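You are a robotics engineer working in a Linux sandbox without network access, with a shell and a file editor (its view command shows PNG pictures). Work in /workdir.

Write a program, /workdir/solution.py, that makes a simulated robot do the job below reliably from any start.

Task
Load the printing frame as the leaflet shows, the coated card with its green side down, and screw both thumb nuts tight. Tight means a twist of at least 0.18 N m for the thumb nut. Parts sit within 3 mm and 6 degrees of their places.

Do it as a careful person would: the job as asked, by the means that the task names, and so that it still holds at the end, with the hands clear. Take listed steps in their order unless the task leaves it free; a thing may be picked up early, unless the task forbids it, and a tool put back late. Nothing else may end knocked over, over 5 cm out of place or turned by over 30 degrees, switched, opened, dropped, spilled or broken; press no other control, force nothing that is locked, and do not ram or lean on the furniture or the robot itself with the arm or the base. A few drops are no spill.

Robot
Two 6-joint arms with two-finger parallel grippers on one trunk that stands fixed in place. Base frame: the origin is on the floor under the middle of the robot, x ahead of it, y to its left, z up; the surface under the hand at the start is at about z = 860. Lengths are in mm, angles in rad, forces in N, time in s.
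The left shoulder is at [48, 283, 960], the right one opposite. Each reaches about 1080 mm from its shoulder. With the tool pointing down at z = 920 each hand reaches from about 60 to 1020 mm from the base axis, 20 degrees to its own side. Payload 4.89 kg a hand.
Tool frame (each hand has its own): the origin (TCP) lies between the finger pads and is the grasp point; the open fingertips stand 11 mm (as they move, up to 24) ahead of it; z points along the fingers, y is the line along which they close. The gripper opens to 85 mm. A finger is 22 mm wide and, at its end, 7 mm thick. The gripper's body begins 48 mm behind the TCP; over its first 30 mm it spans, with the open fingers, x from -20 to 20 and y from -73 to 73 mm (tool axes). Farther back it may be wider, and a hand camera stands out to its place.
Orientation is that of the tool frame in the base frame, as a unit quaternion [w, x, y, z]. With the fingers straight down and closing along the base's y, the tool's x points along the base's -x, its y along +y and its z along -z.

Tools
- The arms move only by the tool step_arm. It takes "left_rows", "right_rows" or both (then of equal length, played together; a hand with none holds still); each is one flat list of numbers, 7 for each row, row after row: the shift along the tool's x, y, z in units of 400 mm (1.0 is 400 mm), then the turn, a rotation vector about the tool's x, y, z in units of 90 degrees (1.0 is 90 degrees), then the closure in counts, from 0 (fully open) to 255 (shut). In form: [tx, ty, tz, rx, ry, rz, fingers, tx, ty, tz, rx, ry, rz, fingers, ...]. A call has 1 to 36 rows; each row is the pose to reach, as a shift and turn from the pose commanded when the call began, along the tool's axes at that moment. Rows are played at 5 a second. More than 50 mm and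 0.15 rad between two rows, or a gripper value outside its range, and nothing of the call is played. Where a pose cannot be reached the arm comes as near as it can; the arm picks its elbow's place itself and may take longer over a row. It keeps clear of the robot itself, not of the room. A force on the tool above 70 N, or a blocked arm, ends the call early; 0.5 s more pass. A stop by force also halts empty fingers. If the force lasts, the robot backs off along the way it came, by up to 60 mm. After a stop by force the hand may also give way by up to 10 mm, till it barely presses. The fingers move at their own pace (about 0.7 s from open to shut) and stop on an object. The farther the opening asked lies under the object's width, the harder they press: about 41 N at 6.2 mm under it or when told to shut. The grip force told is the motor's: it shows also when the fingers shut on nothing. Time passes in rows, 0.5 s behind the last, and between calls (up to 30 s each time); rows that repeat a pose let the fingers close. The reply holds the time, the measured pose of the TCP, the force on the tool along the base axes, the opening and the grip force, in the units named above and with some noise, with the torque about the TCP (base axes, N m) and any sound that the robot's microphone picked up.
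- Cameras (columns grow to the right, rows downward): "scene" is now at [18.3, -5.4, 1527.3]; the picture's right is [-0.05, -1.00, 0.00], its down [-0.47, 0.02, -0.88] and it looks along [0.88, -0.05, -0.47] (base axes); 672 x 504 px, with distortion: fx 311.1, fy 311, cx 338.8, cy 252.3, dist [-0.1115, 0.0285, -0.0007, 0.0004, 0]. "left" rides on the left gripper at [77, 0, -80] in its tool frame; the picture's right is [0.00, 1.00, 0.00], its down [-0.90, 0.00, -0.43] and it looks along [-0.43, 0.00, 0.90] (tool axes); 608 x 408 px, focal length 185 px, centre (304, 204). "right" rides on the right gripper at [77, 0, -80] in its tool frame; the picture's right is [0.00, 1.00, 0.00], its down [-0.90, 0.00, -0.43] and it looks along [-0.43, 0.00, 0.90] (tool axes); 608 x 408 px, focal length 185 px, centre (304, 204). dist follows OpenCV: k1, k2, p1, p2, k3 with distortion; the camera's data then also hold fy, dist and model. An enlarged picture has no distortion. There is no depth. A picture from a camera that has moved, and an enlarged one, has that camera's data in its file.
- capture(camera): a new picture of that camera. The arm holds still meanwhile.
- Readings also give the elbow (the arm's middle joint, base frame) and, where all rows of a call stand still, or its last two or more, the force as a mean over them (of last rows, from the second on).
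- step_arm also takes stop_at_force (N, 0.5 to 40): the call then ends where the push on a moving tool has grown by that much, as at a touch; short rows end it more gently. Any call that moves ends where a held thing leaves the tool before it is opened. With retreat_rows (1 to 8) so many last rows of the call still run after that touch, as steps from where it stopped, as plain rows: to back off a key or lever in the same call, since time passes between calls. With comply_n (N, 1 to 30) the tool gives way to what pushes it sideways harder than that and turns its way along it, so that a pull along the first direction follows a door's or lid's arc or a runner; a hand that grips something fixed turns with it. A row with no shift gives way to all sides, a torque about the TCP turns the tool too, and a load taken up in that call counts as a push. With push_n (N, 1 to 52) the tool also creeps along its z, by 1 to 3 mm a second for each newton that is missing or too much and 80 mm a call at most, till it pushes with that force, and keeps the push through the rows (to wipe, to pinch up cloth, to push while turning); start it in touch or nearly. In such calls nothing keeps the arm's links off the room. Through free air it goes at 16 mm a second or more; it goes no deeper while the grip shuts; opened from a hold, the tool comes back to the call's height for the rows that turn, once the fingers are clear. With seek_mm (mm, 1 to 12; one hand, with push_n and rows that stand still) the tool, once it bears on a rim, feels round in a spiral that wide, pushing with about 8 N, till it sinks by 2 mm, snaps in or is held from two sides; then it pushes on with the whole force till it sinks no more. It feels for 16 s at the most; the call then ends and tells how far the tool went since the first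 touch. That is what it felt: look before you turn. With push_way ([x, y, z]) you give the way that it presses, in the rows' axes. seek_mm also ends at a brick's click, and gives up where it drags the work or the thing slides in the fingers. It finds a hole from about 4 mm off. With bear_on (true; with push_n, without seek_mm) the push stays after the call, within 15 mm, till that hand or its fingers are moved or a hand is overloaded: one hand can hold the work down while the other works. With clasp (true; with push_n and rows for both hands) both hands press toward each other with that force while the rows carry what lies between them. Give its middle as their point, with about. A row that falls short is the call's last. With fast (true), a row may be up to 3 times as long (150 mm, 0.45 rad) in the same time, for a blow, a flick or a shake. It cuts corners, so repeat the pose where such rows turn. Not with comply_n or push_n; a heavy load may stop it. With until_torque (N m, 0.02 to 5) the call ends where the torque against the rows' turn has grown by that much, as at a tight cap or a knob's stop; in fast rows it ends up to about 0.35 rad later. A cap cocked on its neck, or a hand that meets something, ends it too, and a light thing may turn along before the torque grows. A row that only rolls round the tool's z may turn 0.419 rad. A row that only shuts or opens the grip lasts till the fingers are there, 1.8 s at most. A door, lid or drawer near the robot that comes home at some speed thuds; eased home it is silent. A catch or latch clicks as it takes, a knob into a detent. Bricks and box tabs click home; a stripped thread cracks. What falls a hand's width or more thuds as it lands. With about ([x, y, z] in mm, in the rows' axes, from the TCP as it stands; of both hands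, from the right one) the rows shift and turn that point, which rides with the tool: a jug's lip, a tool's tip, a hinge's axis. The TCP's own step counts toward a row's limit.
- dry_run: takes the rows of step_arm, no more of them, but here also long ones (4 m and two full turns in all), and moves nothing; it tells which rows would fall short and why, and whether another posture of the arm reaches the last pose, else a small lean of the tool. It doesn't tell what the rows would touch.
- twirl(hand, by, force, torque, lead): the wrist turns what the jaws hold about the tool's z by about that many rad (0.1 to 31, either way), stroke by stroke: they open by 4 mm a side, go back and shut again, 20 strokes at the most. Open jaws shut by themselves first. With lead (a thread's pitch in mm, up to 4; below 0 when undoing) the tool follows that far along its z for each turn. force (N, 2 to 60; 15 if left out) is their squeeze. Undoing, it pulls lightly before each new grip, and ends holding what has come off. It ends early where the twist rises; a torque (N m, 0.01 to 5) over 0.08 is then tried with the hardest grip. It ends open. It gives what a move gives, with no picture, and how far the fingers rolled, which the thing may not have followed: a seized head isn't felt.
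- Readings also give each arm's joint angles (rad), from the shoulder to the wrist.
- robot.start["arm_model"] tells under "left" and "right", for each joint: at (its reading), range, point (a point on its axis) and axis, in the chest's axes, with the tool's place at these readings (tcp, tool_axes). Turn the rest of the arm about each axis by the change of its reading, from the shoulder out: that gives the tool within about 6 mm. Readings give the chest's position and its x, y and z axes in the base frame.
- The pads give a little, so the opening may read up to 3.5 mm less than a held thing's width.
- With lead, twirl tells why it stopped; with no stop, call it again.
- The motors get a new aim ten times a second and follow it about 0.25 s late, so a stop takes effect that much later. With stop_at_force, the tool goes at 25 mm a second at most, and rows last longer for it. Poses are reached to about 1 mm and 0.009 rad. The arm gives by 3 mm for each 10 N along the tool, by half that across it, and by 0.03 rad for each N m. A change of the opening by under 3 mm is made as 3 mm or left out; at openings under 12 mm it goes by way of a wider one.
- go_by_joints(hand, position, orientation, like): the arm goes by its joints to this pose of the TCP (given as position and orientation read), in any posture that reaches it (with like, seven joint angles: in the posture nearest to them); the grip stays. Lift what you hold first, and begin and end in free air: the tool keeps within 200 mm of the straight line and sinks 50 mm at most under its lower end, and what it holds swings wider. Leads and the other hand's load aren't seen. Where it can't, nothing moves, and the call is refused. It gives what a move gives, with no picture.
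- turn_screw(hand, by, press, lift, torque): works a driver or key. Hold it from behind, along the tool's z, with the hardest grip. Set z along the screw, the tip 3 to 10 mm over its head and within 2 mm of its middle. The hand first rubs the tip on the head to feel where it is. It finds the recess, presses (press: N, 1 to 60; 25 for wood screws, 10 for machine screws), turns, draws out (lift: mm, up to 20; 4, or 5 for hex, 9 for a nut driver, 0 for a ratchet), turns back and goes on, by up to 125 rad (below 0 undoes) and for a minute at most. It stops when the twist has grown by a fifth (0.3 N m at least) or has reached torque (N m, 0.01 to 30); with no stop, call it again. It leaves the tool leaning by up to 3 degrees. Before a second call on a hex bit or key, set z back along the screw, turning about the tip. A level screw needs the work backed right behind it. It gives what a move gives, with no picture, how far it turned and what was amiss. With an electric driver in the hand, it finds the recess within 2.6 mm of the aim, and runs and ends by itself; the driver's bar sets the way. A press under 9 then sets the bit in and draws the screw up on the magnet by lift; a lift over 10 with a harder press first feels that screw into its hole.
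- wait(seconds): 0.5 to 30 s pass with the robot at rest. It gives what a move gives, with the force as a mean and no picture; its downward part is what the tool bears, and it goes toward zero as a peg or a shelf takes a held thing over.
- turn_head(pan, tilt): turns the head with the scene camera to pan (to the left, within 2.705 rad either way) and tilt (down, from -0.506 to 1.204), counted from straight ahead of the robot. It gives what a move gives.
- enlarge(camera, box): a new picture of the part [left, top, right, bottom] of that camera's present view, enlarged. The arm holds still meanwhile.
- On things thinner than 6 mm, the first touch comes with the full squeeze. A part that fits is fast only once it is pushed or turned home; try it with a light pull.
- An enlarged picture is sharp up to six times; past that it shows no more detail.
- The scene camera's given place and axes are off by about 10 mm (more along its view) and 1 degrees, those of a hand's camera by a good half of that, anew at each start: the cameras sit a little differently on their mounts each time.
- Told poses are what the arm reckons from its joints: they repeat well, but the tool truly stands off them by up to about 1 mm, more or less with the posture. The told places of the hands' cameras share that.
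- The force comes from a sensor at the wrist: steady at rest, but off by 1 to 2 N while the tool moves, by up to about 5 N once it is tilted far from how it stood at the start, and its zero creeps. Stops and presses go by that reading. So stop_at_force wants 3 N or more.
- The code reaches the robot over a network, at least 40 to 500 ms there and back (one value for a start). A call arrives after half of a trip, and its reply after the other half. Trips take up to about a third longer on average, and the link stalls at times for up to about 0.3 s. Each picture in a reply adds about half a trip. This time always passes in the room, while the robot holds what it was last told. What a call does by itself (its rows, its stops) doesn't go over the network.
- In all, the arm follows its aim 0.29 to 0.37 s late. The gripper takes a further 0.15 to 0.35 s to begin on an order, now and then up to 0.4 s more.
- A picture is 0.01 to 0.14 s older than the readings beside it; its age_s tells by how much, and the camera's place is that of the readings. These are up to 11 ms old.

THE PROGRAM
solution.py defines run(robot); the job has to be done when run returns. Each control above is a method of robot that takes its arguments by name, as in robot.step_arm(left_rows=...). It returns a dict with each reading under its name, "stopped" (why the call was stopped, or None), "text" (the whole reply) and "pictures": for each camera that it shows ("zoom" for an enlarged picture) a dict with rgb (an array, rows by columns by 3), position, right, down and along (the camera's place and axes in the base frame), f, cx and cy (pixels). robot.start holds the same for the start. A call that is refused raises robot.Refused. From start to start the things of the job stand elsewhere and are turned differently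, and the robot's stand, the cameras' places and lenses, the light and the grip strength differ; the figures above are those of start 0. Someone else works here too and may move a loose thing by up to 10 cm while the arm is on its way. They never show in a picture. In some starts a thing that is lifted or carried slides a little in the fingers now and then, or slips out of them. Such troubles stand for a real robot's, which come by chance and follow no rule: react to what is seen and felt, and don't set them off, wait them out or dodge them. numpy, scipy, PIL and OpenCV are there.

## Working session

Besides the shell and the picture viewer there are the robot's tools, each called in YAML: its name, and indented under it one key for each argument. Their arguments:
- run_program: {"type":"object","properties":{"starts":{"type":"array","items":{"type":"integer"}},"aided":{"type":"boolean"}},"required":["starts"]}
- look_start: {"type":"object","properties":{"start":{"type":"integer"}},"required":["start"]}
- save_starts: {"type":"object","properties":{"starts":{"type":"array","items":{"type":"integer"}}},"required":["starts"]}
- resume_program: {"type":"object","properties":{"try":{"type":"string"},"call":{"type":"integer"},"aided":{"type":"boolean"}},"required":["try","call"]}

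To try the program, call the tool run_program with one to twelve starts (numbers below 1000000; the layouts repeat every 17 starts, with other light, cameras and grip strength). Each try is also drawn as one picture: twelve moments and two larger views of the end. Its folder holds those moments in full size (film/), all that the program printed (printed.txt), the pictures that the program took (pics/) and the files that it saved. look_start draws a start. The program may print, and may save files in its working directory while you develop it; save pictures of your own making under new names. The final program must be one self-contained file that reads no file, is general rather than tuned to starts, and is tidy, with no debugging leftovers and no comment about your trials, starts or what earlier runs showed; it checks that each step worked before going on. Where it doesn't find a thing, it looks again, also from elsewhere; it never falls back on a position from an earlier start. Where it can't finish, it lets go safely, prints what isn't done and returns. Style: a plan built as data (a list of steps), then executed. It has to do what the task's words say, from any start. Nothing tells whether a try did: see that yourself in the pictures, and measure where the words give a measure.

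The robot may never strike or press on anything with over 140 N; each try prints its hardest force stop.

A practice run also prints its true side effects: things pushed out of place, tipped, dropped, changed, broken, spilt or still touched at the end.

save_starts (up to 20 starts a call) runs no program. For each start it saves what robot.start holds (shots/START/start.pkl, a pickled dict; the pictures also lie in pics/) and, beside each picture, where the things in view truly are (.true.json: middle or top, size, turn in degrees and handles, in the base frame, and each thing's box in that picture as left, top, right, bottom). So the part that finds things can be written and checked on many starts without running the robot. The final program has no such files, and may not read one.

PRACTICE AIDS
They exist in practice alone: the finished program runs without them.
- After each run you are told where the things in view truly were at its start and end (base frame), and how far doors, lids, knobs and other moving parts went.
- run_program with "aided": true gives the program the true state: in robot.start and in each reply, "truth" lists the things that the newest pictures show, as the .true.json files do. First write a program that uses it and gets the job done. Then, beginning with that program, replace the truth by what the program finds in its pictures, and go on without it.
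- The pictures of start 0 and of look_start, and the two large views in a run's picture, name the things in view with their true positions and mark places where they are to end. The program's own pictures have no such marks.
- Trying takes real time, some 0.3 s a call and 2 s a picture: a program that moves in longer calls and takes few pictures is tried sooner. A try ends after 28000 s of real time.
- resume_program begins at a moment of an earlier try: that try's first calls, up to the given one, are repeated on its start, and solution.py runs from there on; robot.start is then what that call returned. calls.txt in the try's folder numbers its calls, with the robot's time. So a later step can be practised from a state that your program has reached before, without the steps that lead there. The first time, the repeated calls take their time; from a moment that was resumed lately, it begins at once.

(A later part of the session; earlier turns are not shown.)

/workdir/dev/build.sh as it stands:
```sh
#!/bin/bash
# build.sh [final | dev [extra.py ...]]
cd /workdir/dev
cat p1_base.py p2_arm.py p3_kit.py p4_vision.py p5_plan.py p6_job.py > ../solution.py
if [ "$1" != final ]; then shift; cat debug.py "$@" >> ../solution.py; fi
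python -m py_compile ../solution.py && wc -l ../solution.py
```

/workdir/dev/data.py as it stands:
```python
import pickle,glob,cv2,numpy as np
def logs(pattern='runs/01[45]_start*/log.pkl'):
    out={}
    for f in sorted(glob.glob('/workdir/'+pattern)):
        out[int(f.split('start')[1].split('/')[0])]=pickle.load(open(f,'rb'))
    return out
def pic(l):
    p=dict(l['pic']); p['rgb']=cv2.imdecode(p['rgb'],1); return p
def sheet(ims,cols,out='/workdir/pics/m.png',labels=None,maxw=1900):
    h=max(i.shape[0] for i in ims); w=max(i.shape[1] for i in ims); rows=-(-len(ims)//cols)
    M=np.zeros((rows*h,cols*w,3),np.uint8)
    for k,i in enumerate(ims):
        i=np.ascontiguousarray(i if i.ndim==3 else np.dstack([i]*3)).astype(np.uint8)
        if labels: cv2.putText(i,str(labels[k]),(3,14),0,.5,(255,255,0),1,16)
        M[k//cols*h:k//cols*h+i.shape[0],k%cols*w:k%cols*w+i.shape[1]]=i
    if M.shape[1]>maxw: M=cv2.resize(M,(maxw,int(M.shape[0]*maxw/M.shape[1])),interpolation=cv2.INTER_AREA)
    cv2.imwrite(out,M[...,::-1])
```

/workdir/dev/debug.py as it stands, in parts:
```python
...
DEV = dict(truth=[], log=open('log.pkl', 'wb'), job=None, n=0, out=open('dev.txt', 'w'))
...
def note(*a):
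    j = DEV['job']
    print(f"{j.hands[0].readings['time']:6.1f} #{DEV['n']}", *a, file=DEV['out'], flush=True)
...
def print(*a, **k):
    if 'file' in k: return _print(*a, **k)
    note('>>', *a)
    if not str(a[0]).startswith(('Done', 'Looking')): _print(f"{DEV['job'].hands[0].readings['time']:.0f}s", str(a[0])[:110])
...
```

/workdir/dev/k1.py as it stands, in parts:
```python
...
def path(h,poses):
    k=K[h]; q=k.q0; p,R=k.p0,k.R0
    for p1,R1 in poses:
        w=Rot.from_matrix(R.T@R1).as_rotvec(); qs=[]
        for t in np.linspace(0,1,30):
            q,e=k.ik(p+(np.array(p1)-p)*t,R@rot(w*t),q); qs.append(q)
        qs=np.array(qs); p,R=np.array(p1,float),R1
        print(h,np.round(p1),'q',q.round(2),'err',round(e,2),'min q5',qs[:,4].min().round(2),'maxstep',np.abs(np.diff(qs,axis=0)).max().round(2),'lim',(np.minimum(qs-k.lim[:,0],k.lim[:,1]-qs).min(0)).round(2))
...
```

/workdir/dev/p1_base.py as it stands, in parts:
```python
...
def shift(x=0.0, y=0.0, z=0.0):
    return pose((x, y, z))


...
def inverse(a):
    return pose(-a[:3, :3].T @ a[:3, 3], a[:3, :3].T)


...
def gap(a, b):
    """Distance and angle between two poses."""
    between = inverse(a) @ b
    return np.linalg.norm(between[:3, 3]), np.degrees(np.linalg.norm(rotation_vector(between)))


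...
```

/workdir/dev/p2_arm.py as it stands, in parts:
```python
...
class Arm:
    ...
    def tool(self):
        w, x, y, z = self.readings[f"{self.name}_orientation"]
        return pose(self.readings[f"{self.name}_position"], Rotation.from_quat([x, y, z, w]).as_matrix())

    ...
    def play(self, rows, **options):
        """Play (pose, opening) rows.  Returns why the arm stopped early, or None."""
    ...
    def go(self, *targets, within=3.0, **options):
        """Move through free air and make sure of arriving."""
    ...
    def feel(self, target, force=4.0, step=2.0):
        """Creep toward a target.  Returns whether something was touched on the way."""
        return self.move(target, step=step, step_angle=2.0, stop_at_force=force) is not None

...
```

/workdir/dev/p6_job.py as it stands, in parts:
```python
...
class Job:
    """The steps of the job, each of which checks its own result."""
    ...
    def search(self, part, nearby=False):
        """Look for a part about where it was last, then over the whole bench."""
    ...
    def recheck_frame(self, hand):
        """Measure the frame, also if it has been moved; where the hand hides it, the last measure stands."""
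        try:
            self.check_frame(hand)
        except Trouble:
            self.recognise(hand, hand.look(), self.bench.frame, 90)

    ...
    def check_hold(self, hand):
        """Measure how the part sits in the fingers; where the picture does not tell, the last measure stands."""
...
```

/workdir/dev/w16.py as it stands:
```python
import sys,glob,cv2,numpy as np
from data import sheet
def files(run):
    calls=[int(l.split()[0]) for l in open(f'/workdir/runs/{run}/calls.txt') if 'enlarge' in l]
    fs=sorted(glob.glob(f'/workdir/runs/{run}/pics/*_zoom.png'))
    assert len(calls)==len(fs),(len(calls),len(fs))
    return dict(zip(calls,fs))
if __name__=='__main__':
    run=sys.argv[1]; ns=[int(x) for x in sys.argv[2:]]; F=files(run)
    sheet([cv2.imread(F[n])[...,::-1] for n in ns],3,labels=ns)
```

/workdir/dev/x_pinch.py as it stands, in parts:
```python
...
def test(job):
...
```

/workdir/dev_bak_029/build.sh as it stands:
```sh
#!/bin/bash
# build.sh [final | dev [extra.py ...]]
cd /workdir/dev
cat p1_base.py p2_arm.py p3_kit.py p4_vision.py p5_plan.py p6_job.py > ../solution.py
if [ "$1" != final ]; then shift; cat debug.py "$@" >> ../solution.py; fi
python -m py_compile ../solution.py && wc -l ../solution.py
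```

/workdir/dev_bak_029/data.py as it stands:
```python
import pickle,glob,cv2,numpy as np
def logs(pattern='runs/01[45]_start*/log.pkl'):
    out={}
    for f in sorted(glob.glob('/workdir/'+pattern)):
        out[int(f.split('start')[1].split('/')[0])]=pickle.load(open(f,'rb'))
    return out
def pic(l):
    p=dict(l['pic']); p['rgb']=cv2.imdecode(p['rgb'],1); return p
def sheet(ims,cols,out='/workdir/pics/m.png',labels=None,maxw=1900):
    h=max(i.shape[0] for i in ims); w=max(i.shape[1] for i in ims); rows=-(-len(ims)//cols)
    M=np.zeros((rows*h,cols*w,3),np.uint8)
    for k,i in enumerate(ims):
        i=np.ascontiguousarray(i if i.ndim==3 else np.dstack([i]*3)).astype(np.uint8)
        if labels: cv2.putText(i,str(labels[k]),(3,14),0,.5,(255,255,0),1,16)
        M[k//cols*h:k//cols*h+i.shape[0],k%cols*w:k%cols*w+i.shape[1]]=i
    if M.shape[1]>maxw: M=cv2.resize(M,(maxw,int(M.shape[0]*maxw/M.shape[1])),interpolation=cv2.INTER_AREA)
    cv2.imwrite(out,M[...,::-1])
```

View /workdir/pics/m.png

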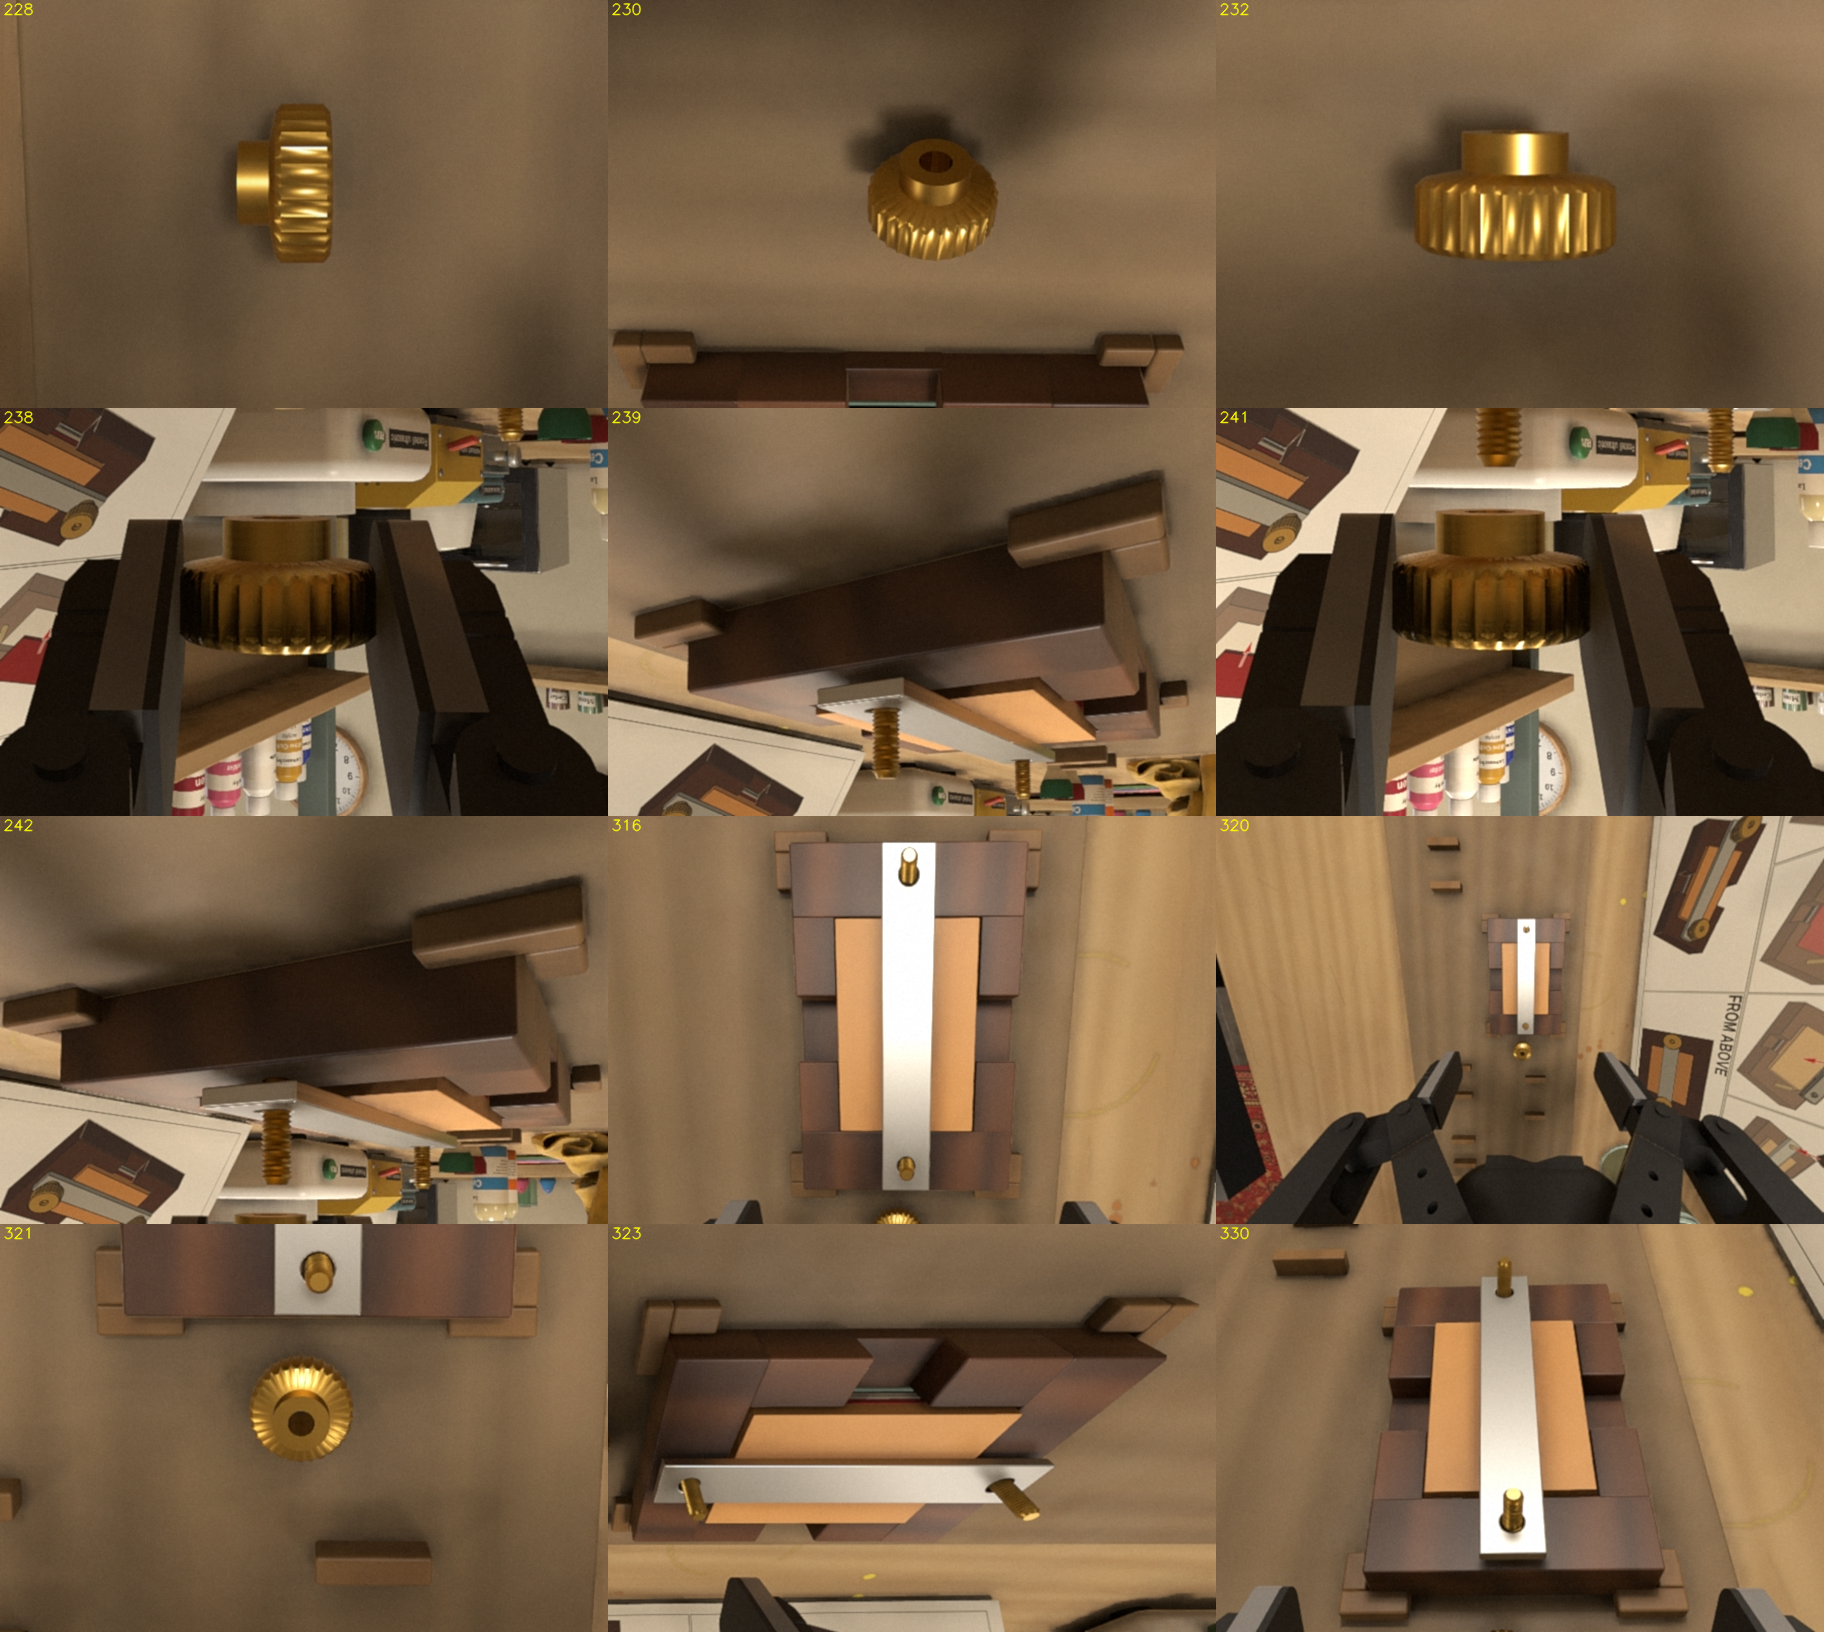

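```bash
cd /workdir/dev; for s in 208 209 203; do echo $s; grep enlarge ../runs/030_start$s/calls.txt | awk '$2>380{printf "%s@%d ",$1,$2}' | fold -w 220; echo; done
```

```text
208
239@411 241@413 243@418 245@423 246@423 308@539 309@539 313@547 315@552 317@559 323@573 324@573 326@575 327@575 405@673 407@675 409@677 410@678 412@682 413@682 414@682 417@692 419@693 421@698 424@736 425@736 433@753 435@
755 444@770 446@775 448@782 454@793 455@793 457@795 458@795 467@809 469@811 471@815 473@819 474@819 541@943 542@943 561@977 562@977 621@1157 622@1158 625@1167 626@1167 
209
192@393 193@394 196@399 198@404 200@415 206@427 207@427 209@429 210@430 218@445 220@448 222@452 224@458 225@458 283@573 284@574 288@584 290@589 292@597 298@610 300@612 301@613 304@620 306@624 308@633 314@645 315@646 317@
648 318@648 328@666 330@668 332@673 335@683 336@684 402@817 403@817 422@856 423@856 497@1099 498@1100 501@1109 502@1110 
203
195@390 196@390 199@396 201@400 203@411 209@423 210@423 212@425 213@426 242@468 244@470 246@475 248@479 249@480 309@592 310@593 314@602 316@607 318@618 327@636 329@641 331@651 337@664 338@664 340@666 341@667 358@696 360@
698 362@703 364@708 365@708 428@833 429@834 518@1112 519@1112 521@1115 522@1115 
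```

```bash
cd /workdir/dev; cat > w17.py <<'E'
import sys,cv2
from w16 import files,sheet
ims=[];labels=[]
for a in sys.argv[1:]:
    run,ns=a.split(':'); F=files(run)
    for n in ns.split(','): ims.append(cv2.imread(F[int(n)])[...,::-1]); labels.append(run[-3:]+':'+n)
sheet(ims,4,labels=labels,maxw=1800)
E
python w17.py 030_start208:315,317,323,324,326,327,409,410 030_start209:290,292,298,301 030_start203:314,316,318,327
```

```text
(no output)
```

View /workdir/pics/m.png

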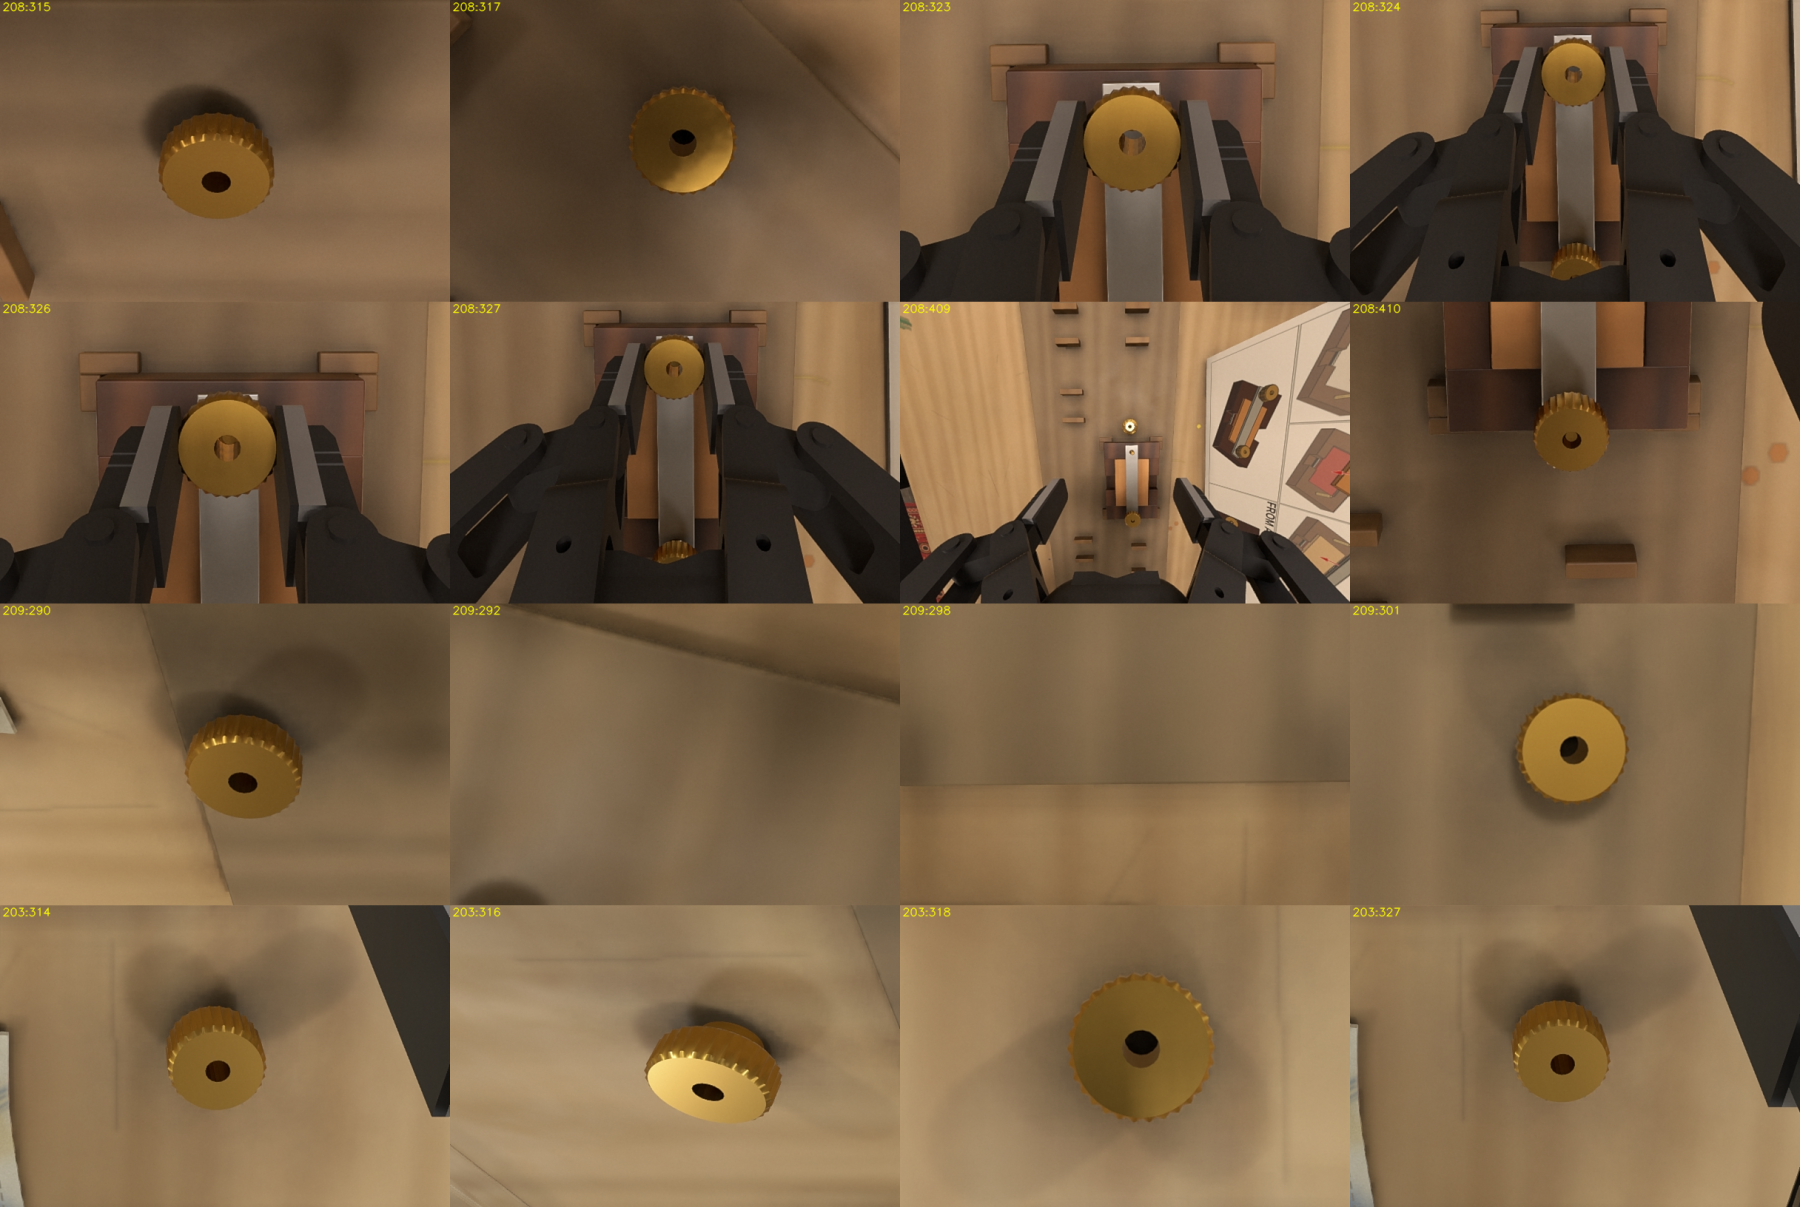

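```bash
cd /workdir/dev; cat > w18.py <<'E'
import sys,cv2,json,numpy as np,glob,os
from w16 import files,sheet
ims=[];labels=[]
for d in sorted(glob.glob(f'/workdir/runs/{sys.argv[1]}_start*')):
    run=os.path.basename(d); F=files(run); ns=sorted(F)
    def share(n,test):
        im=cv2.imread(F[n])[100:300,200:400].astype(float); b,g,r=np.moveaxis(im,-1,0); return test(r,g,b).mean()
    red=lambda r,g,b:(r>2.2*g)&(r>60)&(abs(g-b)<25)
    green=lambda r,g,b:(g>1.05*r)&(g>1.5*b)
    k=next(i for i,n in enumerate(ns) if n>100 and share(n,red)>0.5)
    g=next(i for i,n in enumerate(ns) if n>60 and share(n,green)>0.4)
    for n in (ns[g-1],ns[k-1],ns[-1]): ims.append(cv2.imread(F[n])[...,::-1]); labels.append(run[-3:]+':'+str(n))
ims=[cv2.resize(i,(304,204),interpolation=cv2.INTER_AREA) for i in ims]
sheet(ims,6,labels=labels,maxw=1824)
E
python w18.py 030; cat > w19.py <<'E'
import re,glob,numpy as np
np.set_printoptions(precision=1,suppress=True,linewidth=200)
def vec(s): return np.array([float(x) for x in s.split()])
for f in sorted(glob.glob('/workdir/runs/02[2-9]*/dev.txt')+glob.glob('/workdir/runs/03*/dev.txt')):
    L=open(f).read().split('\n')
    for i,l in enumerate(L):
        if 'goal seat' in l and i+1<len(L) and ' feel ' in L[i+1] and 'sees frame' in L[i-1] and 'nut' in L[i-2] and 'sees' in L[i-2]:
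            e=[re.search(r'err \[(.*?)\]',x) for x in (L[i-2],L[i-1])]
            if not all(e): continue
            j=i+1
            while ' feel ' in L[j]: j+=1
            g=[x for x in L[:i] if ' grip ' in x][-1]
            tz=re.search(r'toolz \[(.*?)\]',g).group(1)
            left=[vec(re.search(r'left \[(.*?)\]',x).group(1))[2] for x in L[i+1:j]]
            print(f.split('/')[3],l.split()[1],'nut-frame',vec(e[0].group(1))-vec(e[1].group(1)),L[i-1].split()[-1],'toolz',vec(tz),'feels',j-i-1,np.array(left[:5]),left[-1])
E
python w19.py | cut -c1-170
```

```text
027_start1008 #447 nut-frame [-0.9 -0.7  1.9] [0.78] toolz [ 1.5  0.  -9.9] feels 5 [ 9.9 10.4 10.9 10.5  2.3] 2.3
027_start1008 #503 nut-frame [0.4 1.5 2.7] [0.92] toolz [ 0.6 -3.5 -9.3] feels 1 [2.9] 2.9
027_start1009 #422 nut-frame [-0.3  2.6  1.6] [0.87] toolz [ 0.7 -3.2 -9.4] feels 10 [10.6 10.4 10.4 10.5 10.3] 2.2
027_start1009 #511 nut-frame [ 0.4 -0.4  1.6] [0.96] toolz [ 1.6 -0.3 -9.9] feels 1 [1.3] 1.3
027_start1012 #389 nut-frame [-0.3 -0.2  3.1] [0.7] toolz [ 1.4 -0.4 -9.9] feels 4 [10.1 11.  10.3  2.7] 2.7
027_start1012 #469 nut-frame [-0.9  1.1  1. ] [0.89] toolz [-0.9 -3.6 -9.3] feels 1 [0.8] 0.8
027_start1017 #352 nut-frame [-0.2  0.1  0.7] [0.78] toolz [-0.3  1.6 -9.9] feels 1 [1.2] 1.2
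027_start1017 #425 nut-frame [0.1 0.4 0.9] [0.94] toolz [ 7.6 -0.1 -6.5] feels 1 [0.8] 0.8
027_start16 #309 nut-frame [-0.7 -0.9  2.7] [0.72] toolz [ -0.2   0.  -10. ] feels 1 [2.8] 2.8
027_start16 #401 nut-frame [0.2 1.1 1.4] [0.85] toolz [-0.1 -3.3 -9.4] feels 1 [1.5] 1.5
027_start32 #216 nut-frame [-2.4  0.7  0.8] [0.81] toolz [ 0.2  5.  -8.7] feels 4 [8.7 9.5 8.7 1.1] 1.1
027_start32 #350 nut-frame [-0.7  1.1  3.1] [0.8] toolz [ 7.7 -1.1 -6.3] feels 1 [3.2] 3.2
029_start18 #271 nut-frame [-0.9 -0.3  2.3] [0.76] toolz [ 1.6 -0.1 -9.9] feels 1 [2.3] 2.3
029_start18 #370 nut-frame [-0.9  0.7  2.1] [0.83] toolz [ 4.3 -1.  -9. ] feels 1 [1.7] 1.7
029_start19 #233 nut-frame [-0.2 -0.6  1.7] [0.83] toolz [ 3.6  0.  -9.3] feels 1 [1.9] 1.9
029_start19 #330 nut-frame [-1.3  0.8  2.5] [0.94] toolz [  0.8   0.  -10. ] feels 2 [10.   2.6] 2.6
029_start2006 #349 nut-frame [1.9 1.2 4.1] [0.72] toolz [ 0.9 -0.7 -9.9] feels 3 [12.2 12.2  3.9] 3.9
029_start25 #213 nut-frame [-0.5 -1.5  1.7] [0.78] toolz [-0.9  3.2 -9.4] feels 11 [10.3  9.9 10.1  9.6  9.7] 1.7
029_start27 #224 nut-frame [ 0.6 -0.5  1.3] [0.69] toolz [-3.2  1.6 -9.3] feels 1 [1.2] 1.2
029_start27 #327 nut-frame [0.  0.8 1.7] [0.82] toolz [ 3.2 -0.1 -9.5] feels 1 [1.8] 1.8
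029_start28 #299 nut-frame [-0.1  0.7 -0.3] [0.9] toolz [ 0.3  6.3 -7.8] feels 1 [0.1] 0.1
029_start28 #453 nut-frame [ 2.3  0.  -0.1] [0.95] toolz [-3.4 -0.  -9.4] feels 2 [ 8.4 10.4] 10.4
029_start28 #515 nut-frame [1.8 0.1 1.1] [0.85] toolz [-0.1  6.6 -7.5] feels 1 [1.2] 1.2
029_start30 #217 nut-frame [0.4 0.1 2.6] [0.82] toolz [-2.6 -2.7 -9.3] feels 1 [2.9] 2.9
029_start30 #312 nut-frame [ 0.1 -3.5  1.7] [0.87] toolz [-0.2 -3.4 -9.4] feels 25 [10.2 10.1 10.1 10.1 10.1] 1.3Traceback (most recent call last):
  File "/workdir/dev/w18.py", line 11, in <module>
    g=next(i for i,n in enumerate(ns) if n>60 and share(n,green)>0.4)
StopIteration
```

View /workdir/pics/m.png

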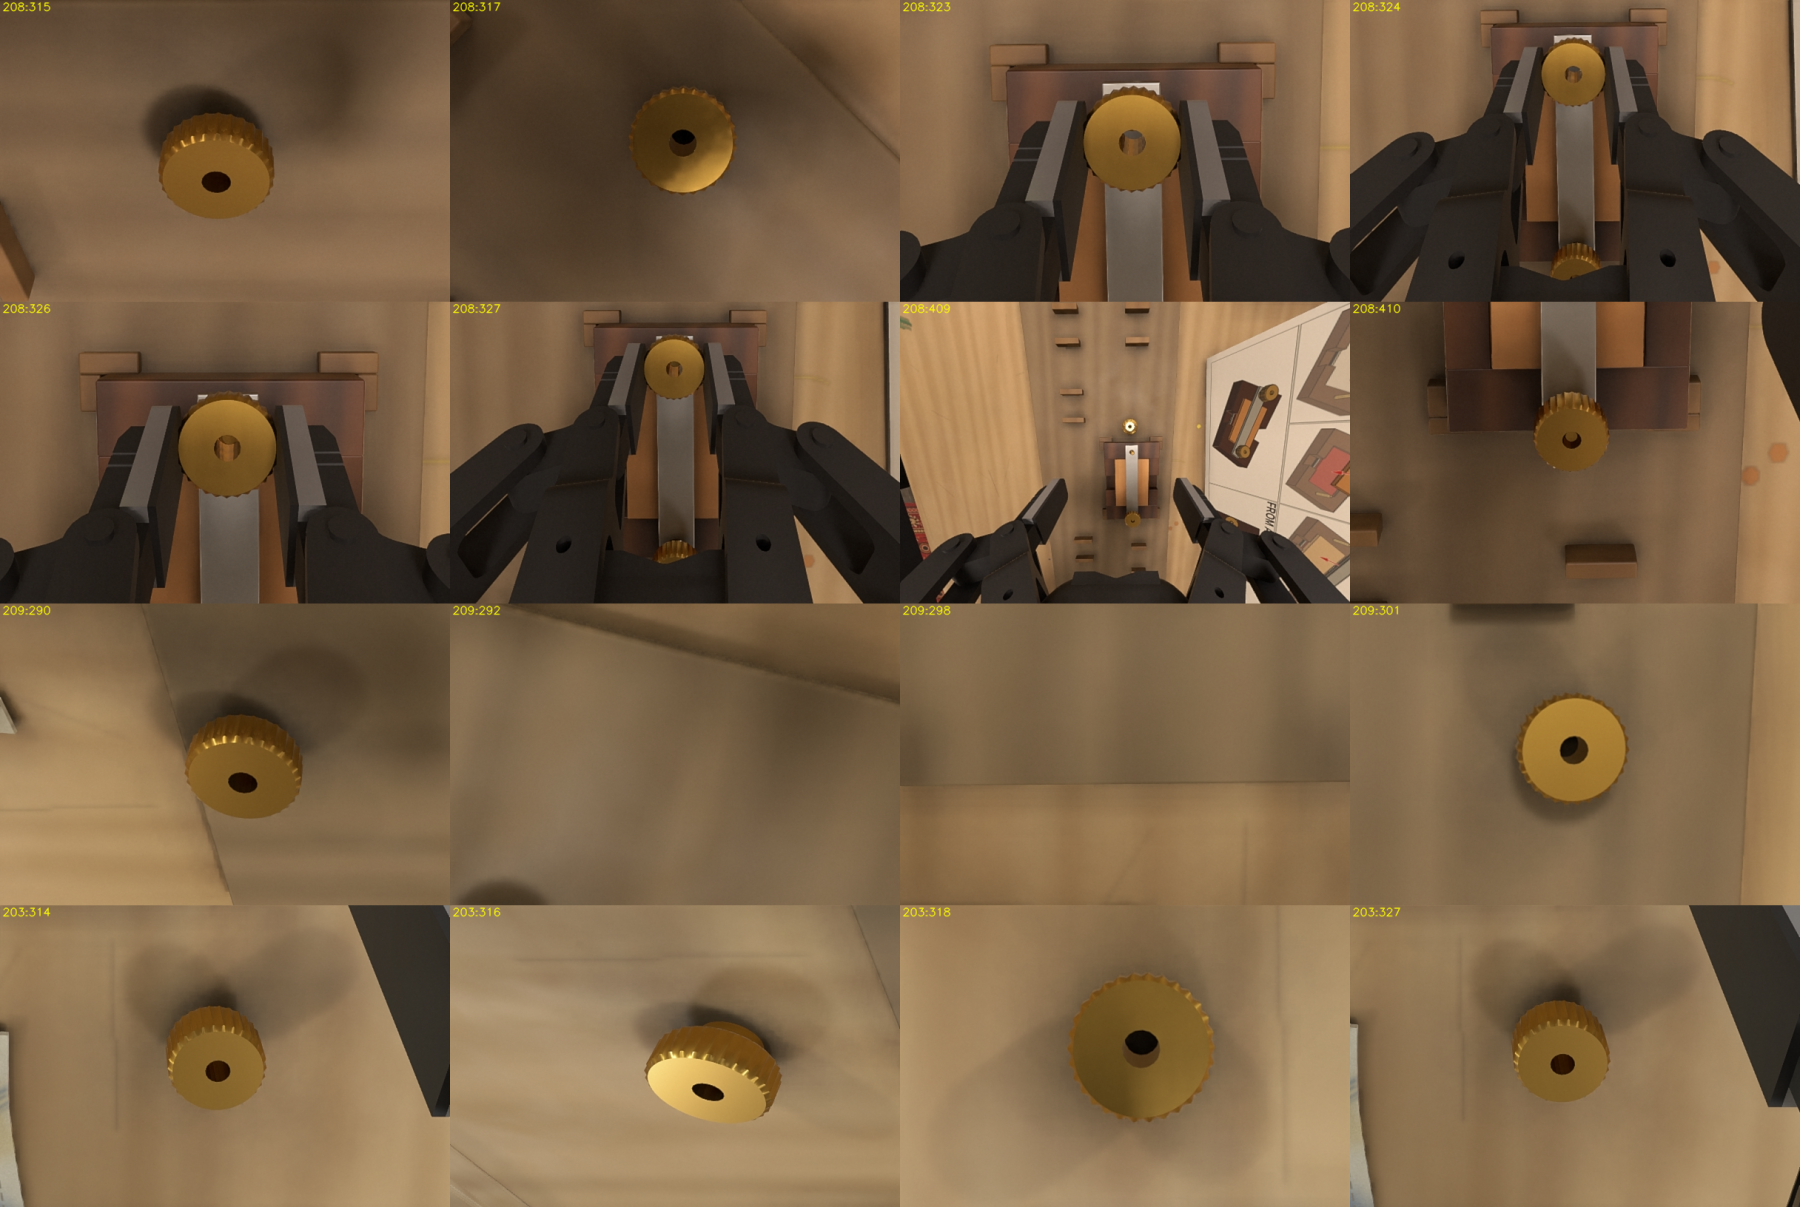

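```bash
cd /workdir/dev; sed -i 's/green=lambda r,g,b:.*/green=lambda r,g,b:(g>0.93*r)\&(g>1.6*b)/' w18.py; python w18.py 030 && echo ok; for a in "027_start1009 422" "029_start30 312" "029_start25 213" "027_start32 216" "029_start28 453" "027_start1008 447"; do set -- $a; echo $1; grep -B14 "#$2   goal" ../runs/$1/dev.txt | grep "sees\|inspect" | cut -c1-150 | tail -6; done
```

```text
ok
027_start1009
 872.5 #412   r sees first nut [ 852.8 -145.5  877.9] yaw -0.0 tilt 1.4 | err [ 0.7 -0.5  0.2] yaw 6 tilt 0 [0.13]
 885.2 #418   r sees first nut [826.7 -26.3 929.4] yaw -0.1 tilt 0.4 | err [ 0.7 -0.3 -1.4] yaw 5 tilt 1 [0.23]
 885.2 #419   r sees frame [826.9  27.5 882.3] yaw -0.4 tilt 0.0 | err [ 0.9 -2.5 -4.7] yaw 0 tilt 0 [0.85]
 888.0 #421   r sees first nut [826.8 -28.4 919.9] yaw -0.1 tilt 0.3 | err [ 0.8 -0.4 -1.8] yaw 5 tilt 1 [0.19]
 888.0 #422   r sees frame [827.1  27.  883.6] yaw -0.3 tilt 0.0 | err [ 1.1 -3.  -3.4] yaw 0 tilt 0 [0.87]
029_start30
 569.5 #293   inspect right first nut lean 0 clear 1.42 [874.6 -75.9 903.6] yaw 0.2 tilt 0.0 | err [-0.4  0.1 -1.2] yaw 67 tilt 0 0.4
 592.3 #301   r sees second nut [ 842.7 -313.7  878.9] yaw 0.3 tilt 1.4 | err [-1.4 -0.6  1.2] yaw -56 tilt 0 [0.11]
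 608.9 #308   r sees second nut [874.4  33.5 932.4] yaw -179.7 tilt 0.1 | err [-0.6 -1.5  0.6] yaw -55 tilt 2 [0.27]
 608.9 #309   r sees frame [874.  -19.  885.9] yaw -0.1 tilt 0.0 | err [-1.   1.  -1.1] yaw 0 tilt 0 [0.79]
 611.2 #311   r sees second nut [874.   36.3 923.2] yaw 179.7 tilt 0.3 | err [-1.  -1.8  0.5] yaw -56 tilt 2 [0.23]
 611.2 #312   r sees frame [873.9 -18.3 885.8] yaw -0.0 tilt 0.0 | err [-1.1  1.7 -1.2] yaw 0 tilt 0 [0.87]
029_start25
 369.6 #196   r sees pressure bar [874.4  77.9 890.9] yaw -0.4 tilt 4.1 | err [-0.6 -1.1 -0.1] yaw 0 tilt 0 [0.0, 0.0, 0.28, 0.31, 0.79, 0.6]
 386.7 #203   r sees first nut [777.8  43.9 877.8] yaw -0.0 tilt 1.5 | err [-0.2 -1.2  0.1] yaw -55 tilt 0 [0.14]
 395.9 #209   r sees first nut [875.2  21.5 929.8] yaw -15.1 tilt 0.2 | err [-0.8 -1.5 -1. ] yaw -70 tilt 1 [0.22]
 395.9 #210   r sees frame [875.3  78.8 883.8] yaw 0.1 tilt 0.0 | err [ 0.3 -0.2 -3.2] yaw 0 tilt 0 [0.79]
 397.4 #212   r sees first nut [875.1  22.5 922. ] yaw -15.0 tilt 0.5 | err [-0.9 -1.5 -1.7] yaw -70 tilt 1 [0.26]
 397.4 #213   r sees frame [874.6  79.  883.6] yaw -0.1 tilt 0.0 | err [-0.4  0.  -3.4] yaw 0 tilt 0 [0.78]
027_start32
 355.0 #199   r sees pressure bar [825.7 -71.9 888.1] yaw 0.5 tilt 2.6 | err [ 0.7 -0.9 -2.9] yaw 1 tilt 0 [0.66, 1.0]
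 378.5 #206   r sees first nut [ 889.9 -408.4  872. ] yaw -1.6 tilt 89.5 | err [ 0.9 -1.6 -1. ] yaw -89 tilt 90 [0.25]
 390.6 #212   r sees first nut [ 826.5 -128.2  931.5] yaw 44.6 tilt 0.3 | err [ 0.5 -1.2  0.8] yaw -30 tilt 1 [0.48]
 390.6 #213   r sees frame [827.4 -73.4 884.3] yaw -1.1 tilt 0.0 | err [ 2.4 -2.4 -2.7] yaw 0 tilt 0 [0.65]
 392.2 #215   r sees first nut [ 826.3 -130.5  922.6] yaw 44.0 tilt 0.6 | err [ 0.3 -1.4 -0.1] yaw -31 tilt 1 [0.35]
 392.2 #216   r sees frame [827.7 -73.1 886.1] yaw -0.9 tilt 0.0 | err [ 2.7 -2.1 -0.9] yaw 0 tilt 0 [0.81]
029_start28
 927.9 #430   r sees second nut [758.9 -15.9 886.3] yaw 179.8 tilt 89.7 | err [ 1.1  1.1 -0.7] yaw -1 tilt 90 [0.19]
 959.3 #443   r sees second nut [756.2 -21.  880.5] yaw -0.8 tilt 89.9 | err [-0.5  1.  -0.6] yaw -1 tilt 90 [0.16]
 973.6 #449   r sees second nut [873.5  38.4 936.4] yaw 29.7 tilt 0.3 | err [-0.5  0.4 -2.4] yaw -77 tilt 0 [0.11]
 973.6 #450   r sees frame [871.  -18.7 885.2] yaw -0.1 tilt 0.0 | err [-2.   0.3 -1.8] yaw -1 tilt 0 [0.83]
 976.4 #452   r sees second nut [871.6  37.6 924. ] yaw 29.8 tilt 0.4 | err [ 0.6  0.6 -1.8] yaw -77 tilt 0 [0.14]
 976.4 #453   r sees frame [871.3 -18.4 885.3] yaw -0.2 tilt 0.0 | err [-1.7  0.6 -1.7] yaw -1 tilt 0 [0.95]
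027_start1008
 793.1 #437   r sees first nut [ 914.5 -115.   870.4] yaw -0.0 tilt 1.0 | err [ 0.5 -2.   0.7] yaw 15 tilt 0 [0.16]
 804.0 #443   r sees first nut [826.3 -28.9 930.1] yaw 0.6 tilt 0.5 | err [ 1.3 -1.9  0.3] yaw 15 tilt 1 [0.17]
 804.0 #444   r sees frame [827.   29.6 884.7] yaw -0.1 tilt 0.0 | err [ 2.  -1.4 -2.3] yaw 0 tilt 0 [0.77]
 805.9 #446   r sees first nut [826.8 -26.  923.1] yaw 0.1 tilt 0.1 | err [ 0.9 -2.  -0.6] yaw 15 tilt 2 [0.09]
 805.9 #447   r sees frame [826.8  29.7 884.5] yaw -0.1 tilt 0.0 | err [ 1.8 -1.3 -2.5] yaw 0 tilt 0 [0.78]
```

View /workdir/pics/m.png

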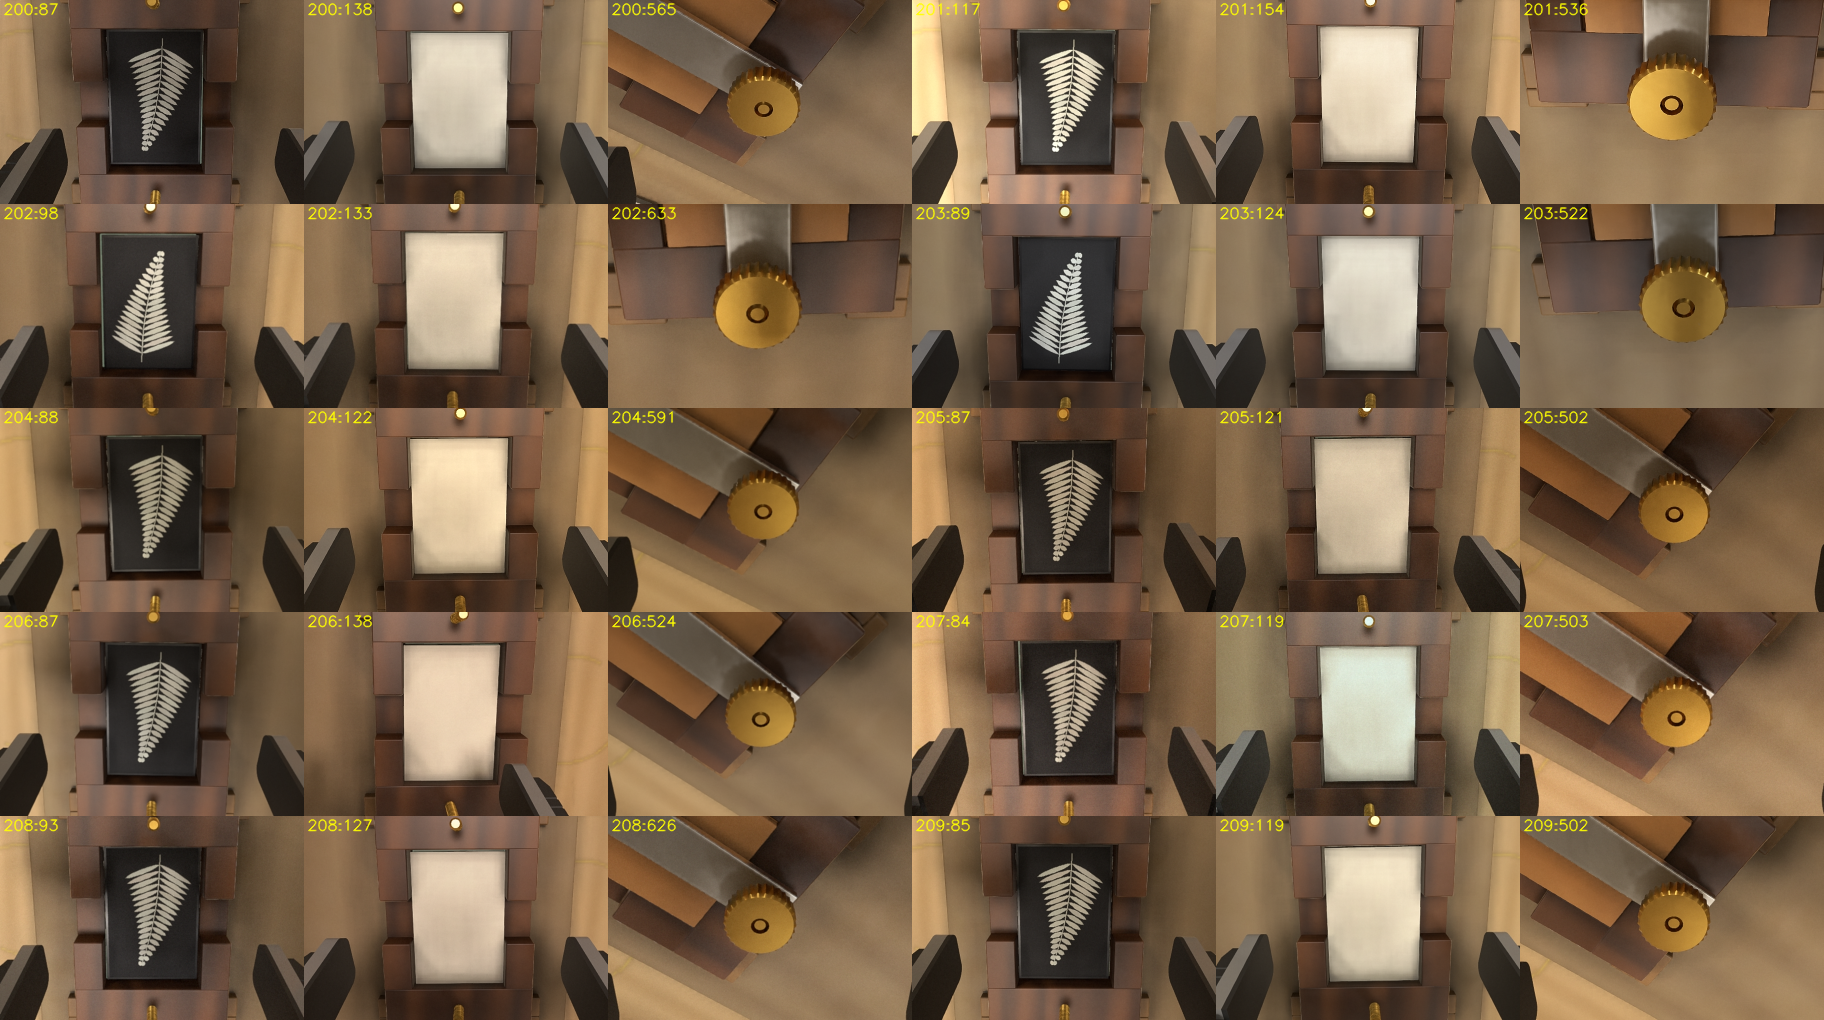

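```bash
cd /workdir/dev; cat > x_seek.py <<'E'

LIMIT = 900
_lower = Job.lower
def lower(self, hand, goal):
    part, target = hand.load, goal.pose @ inverse(hand.hold)
    if goal.kind != 'seat': return _lower(self, hand, goal)
    for aside in [(0, 0), (2, 0), (0, -2.5), (-3, 0), (0, 3.5), (3, 3), (-3, -3), (0, 0)]:
        hand.go(shift(*aside, goal.entry + 4) @ target, within=0.6)
        hand.feel(shift(*aside, -1.5) @ target)
        if hand.tool[2, 3] - target[2, 3] > 6:
            t0 = hand.readings['time']
            stopped = hand.play([(hand.tool, hand.opening)] * 2, push_n=5, seek_mm=5, push_way=(-hand.tool[2, :3]).tolist())
            note('SEEK', aside, f"{hand.readings['time'] - t0:.0f}s", 'at', (hand.tool - target)[:3, 3], 'turn', round(gap(hand.tool, target)[1], 1), 'F', hand.force, stopped, '|', [l for l in hand.readings['text'].split('\n') if 'seek' in l or 'felt' in l or 'touch' in l][:2])
        hand.go(shift(z=target[2, 3] + goal.entry + 7 - hand.tool[2, 3]) @ hand.tool, step=5)
        self.check_hold(hand); self.recheck_frame(hand); note('true frame', [t['centre'] for t in DEV['truth'] if t['name'] == 'printing frame'], 'hold', hand.hold[:3, 3], hand.hold[:3, 2] * 10)
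    return _lower(self, hand, goal)
Job.lower = lower
PLAN = [PLAN[0], PLAN[7], PLAN[9], PLAN[-1]]
E
./build.sh dev x_seek.py
```

```text
1682 ../solution.py
```

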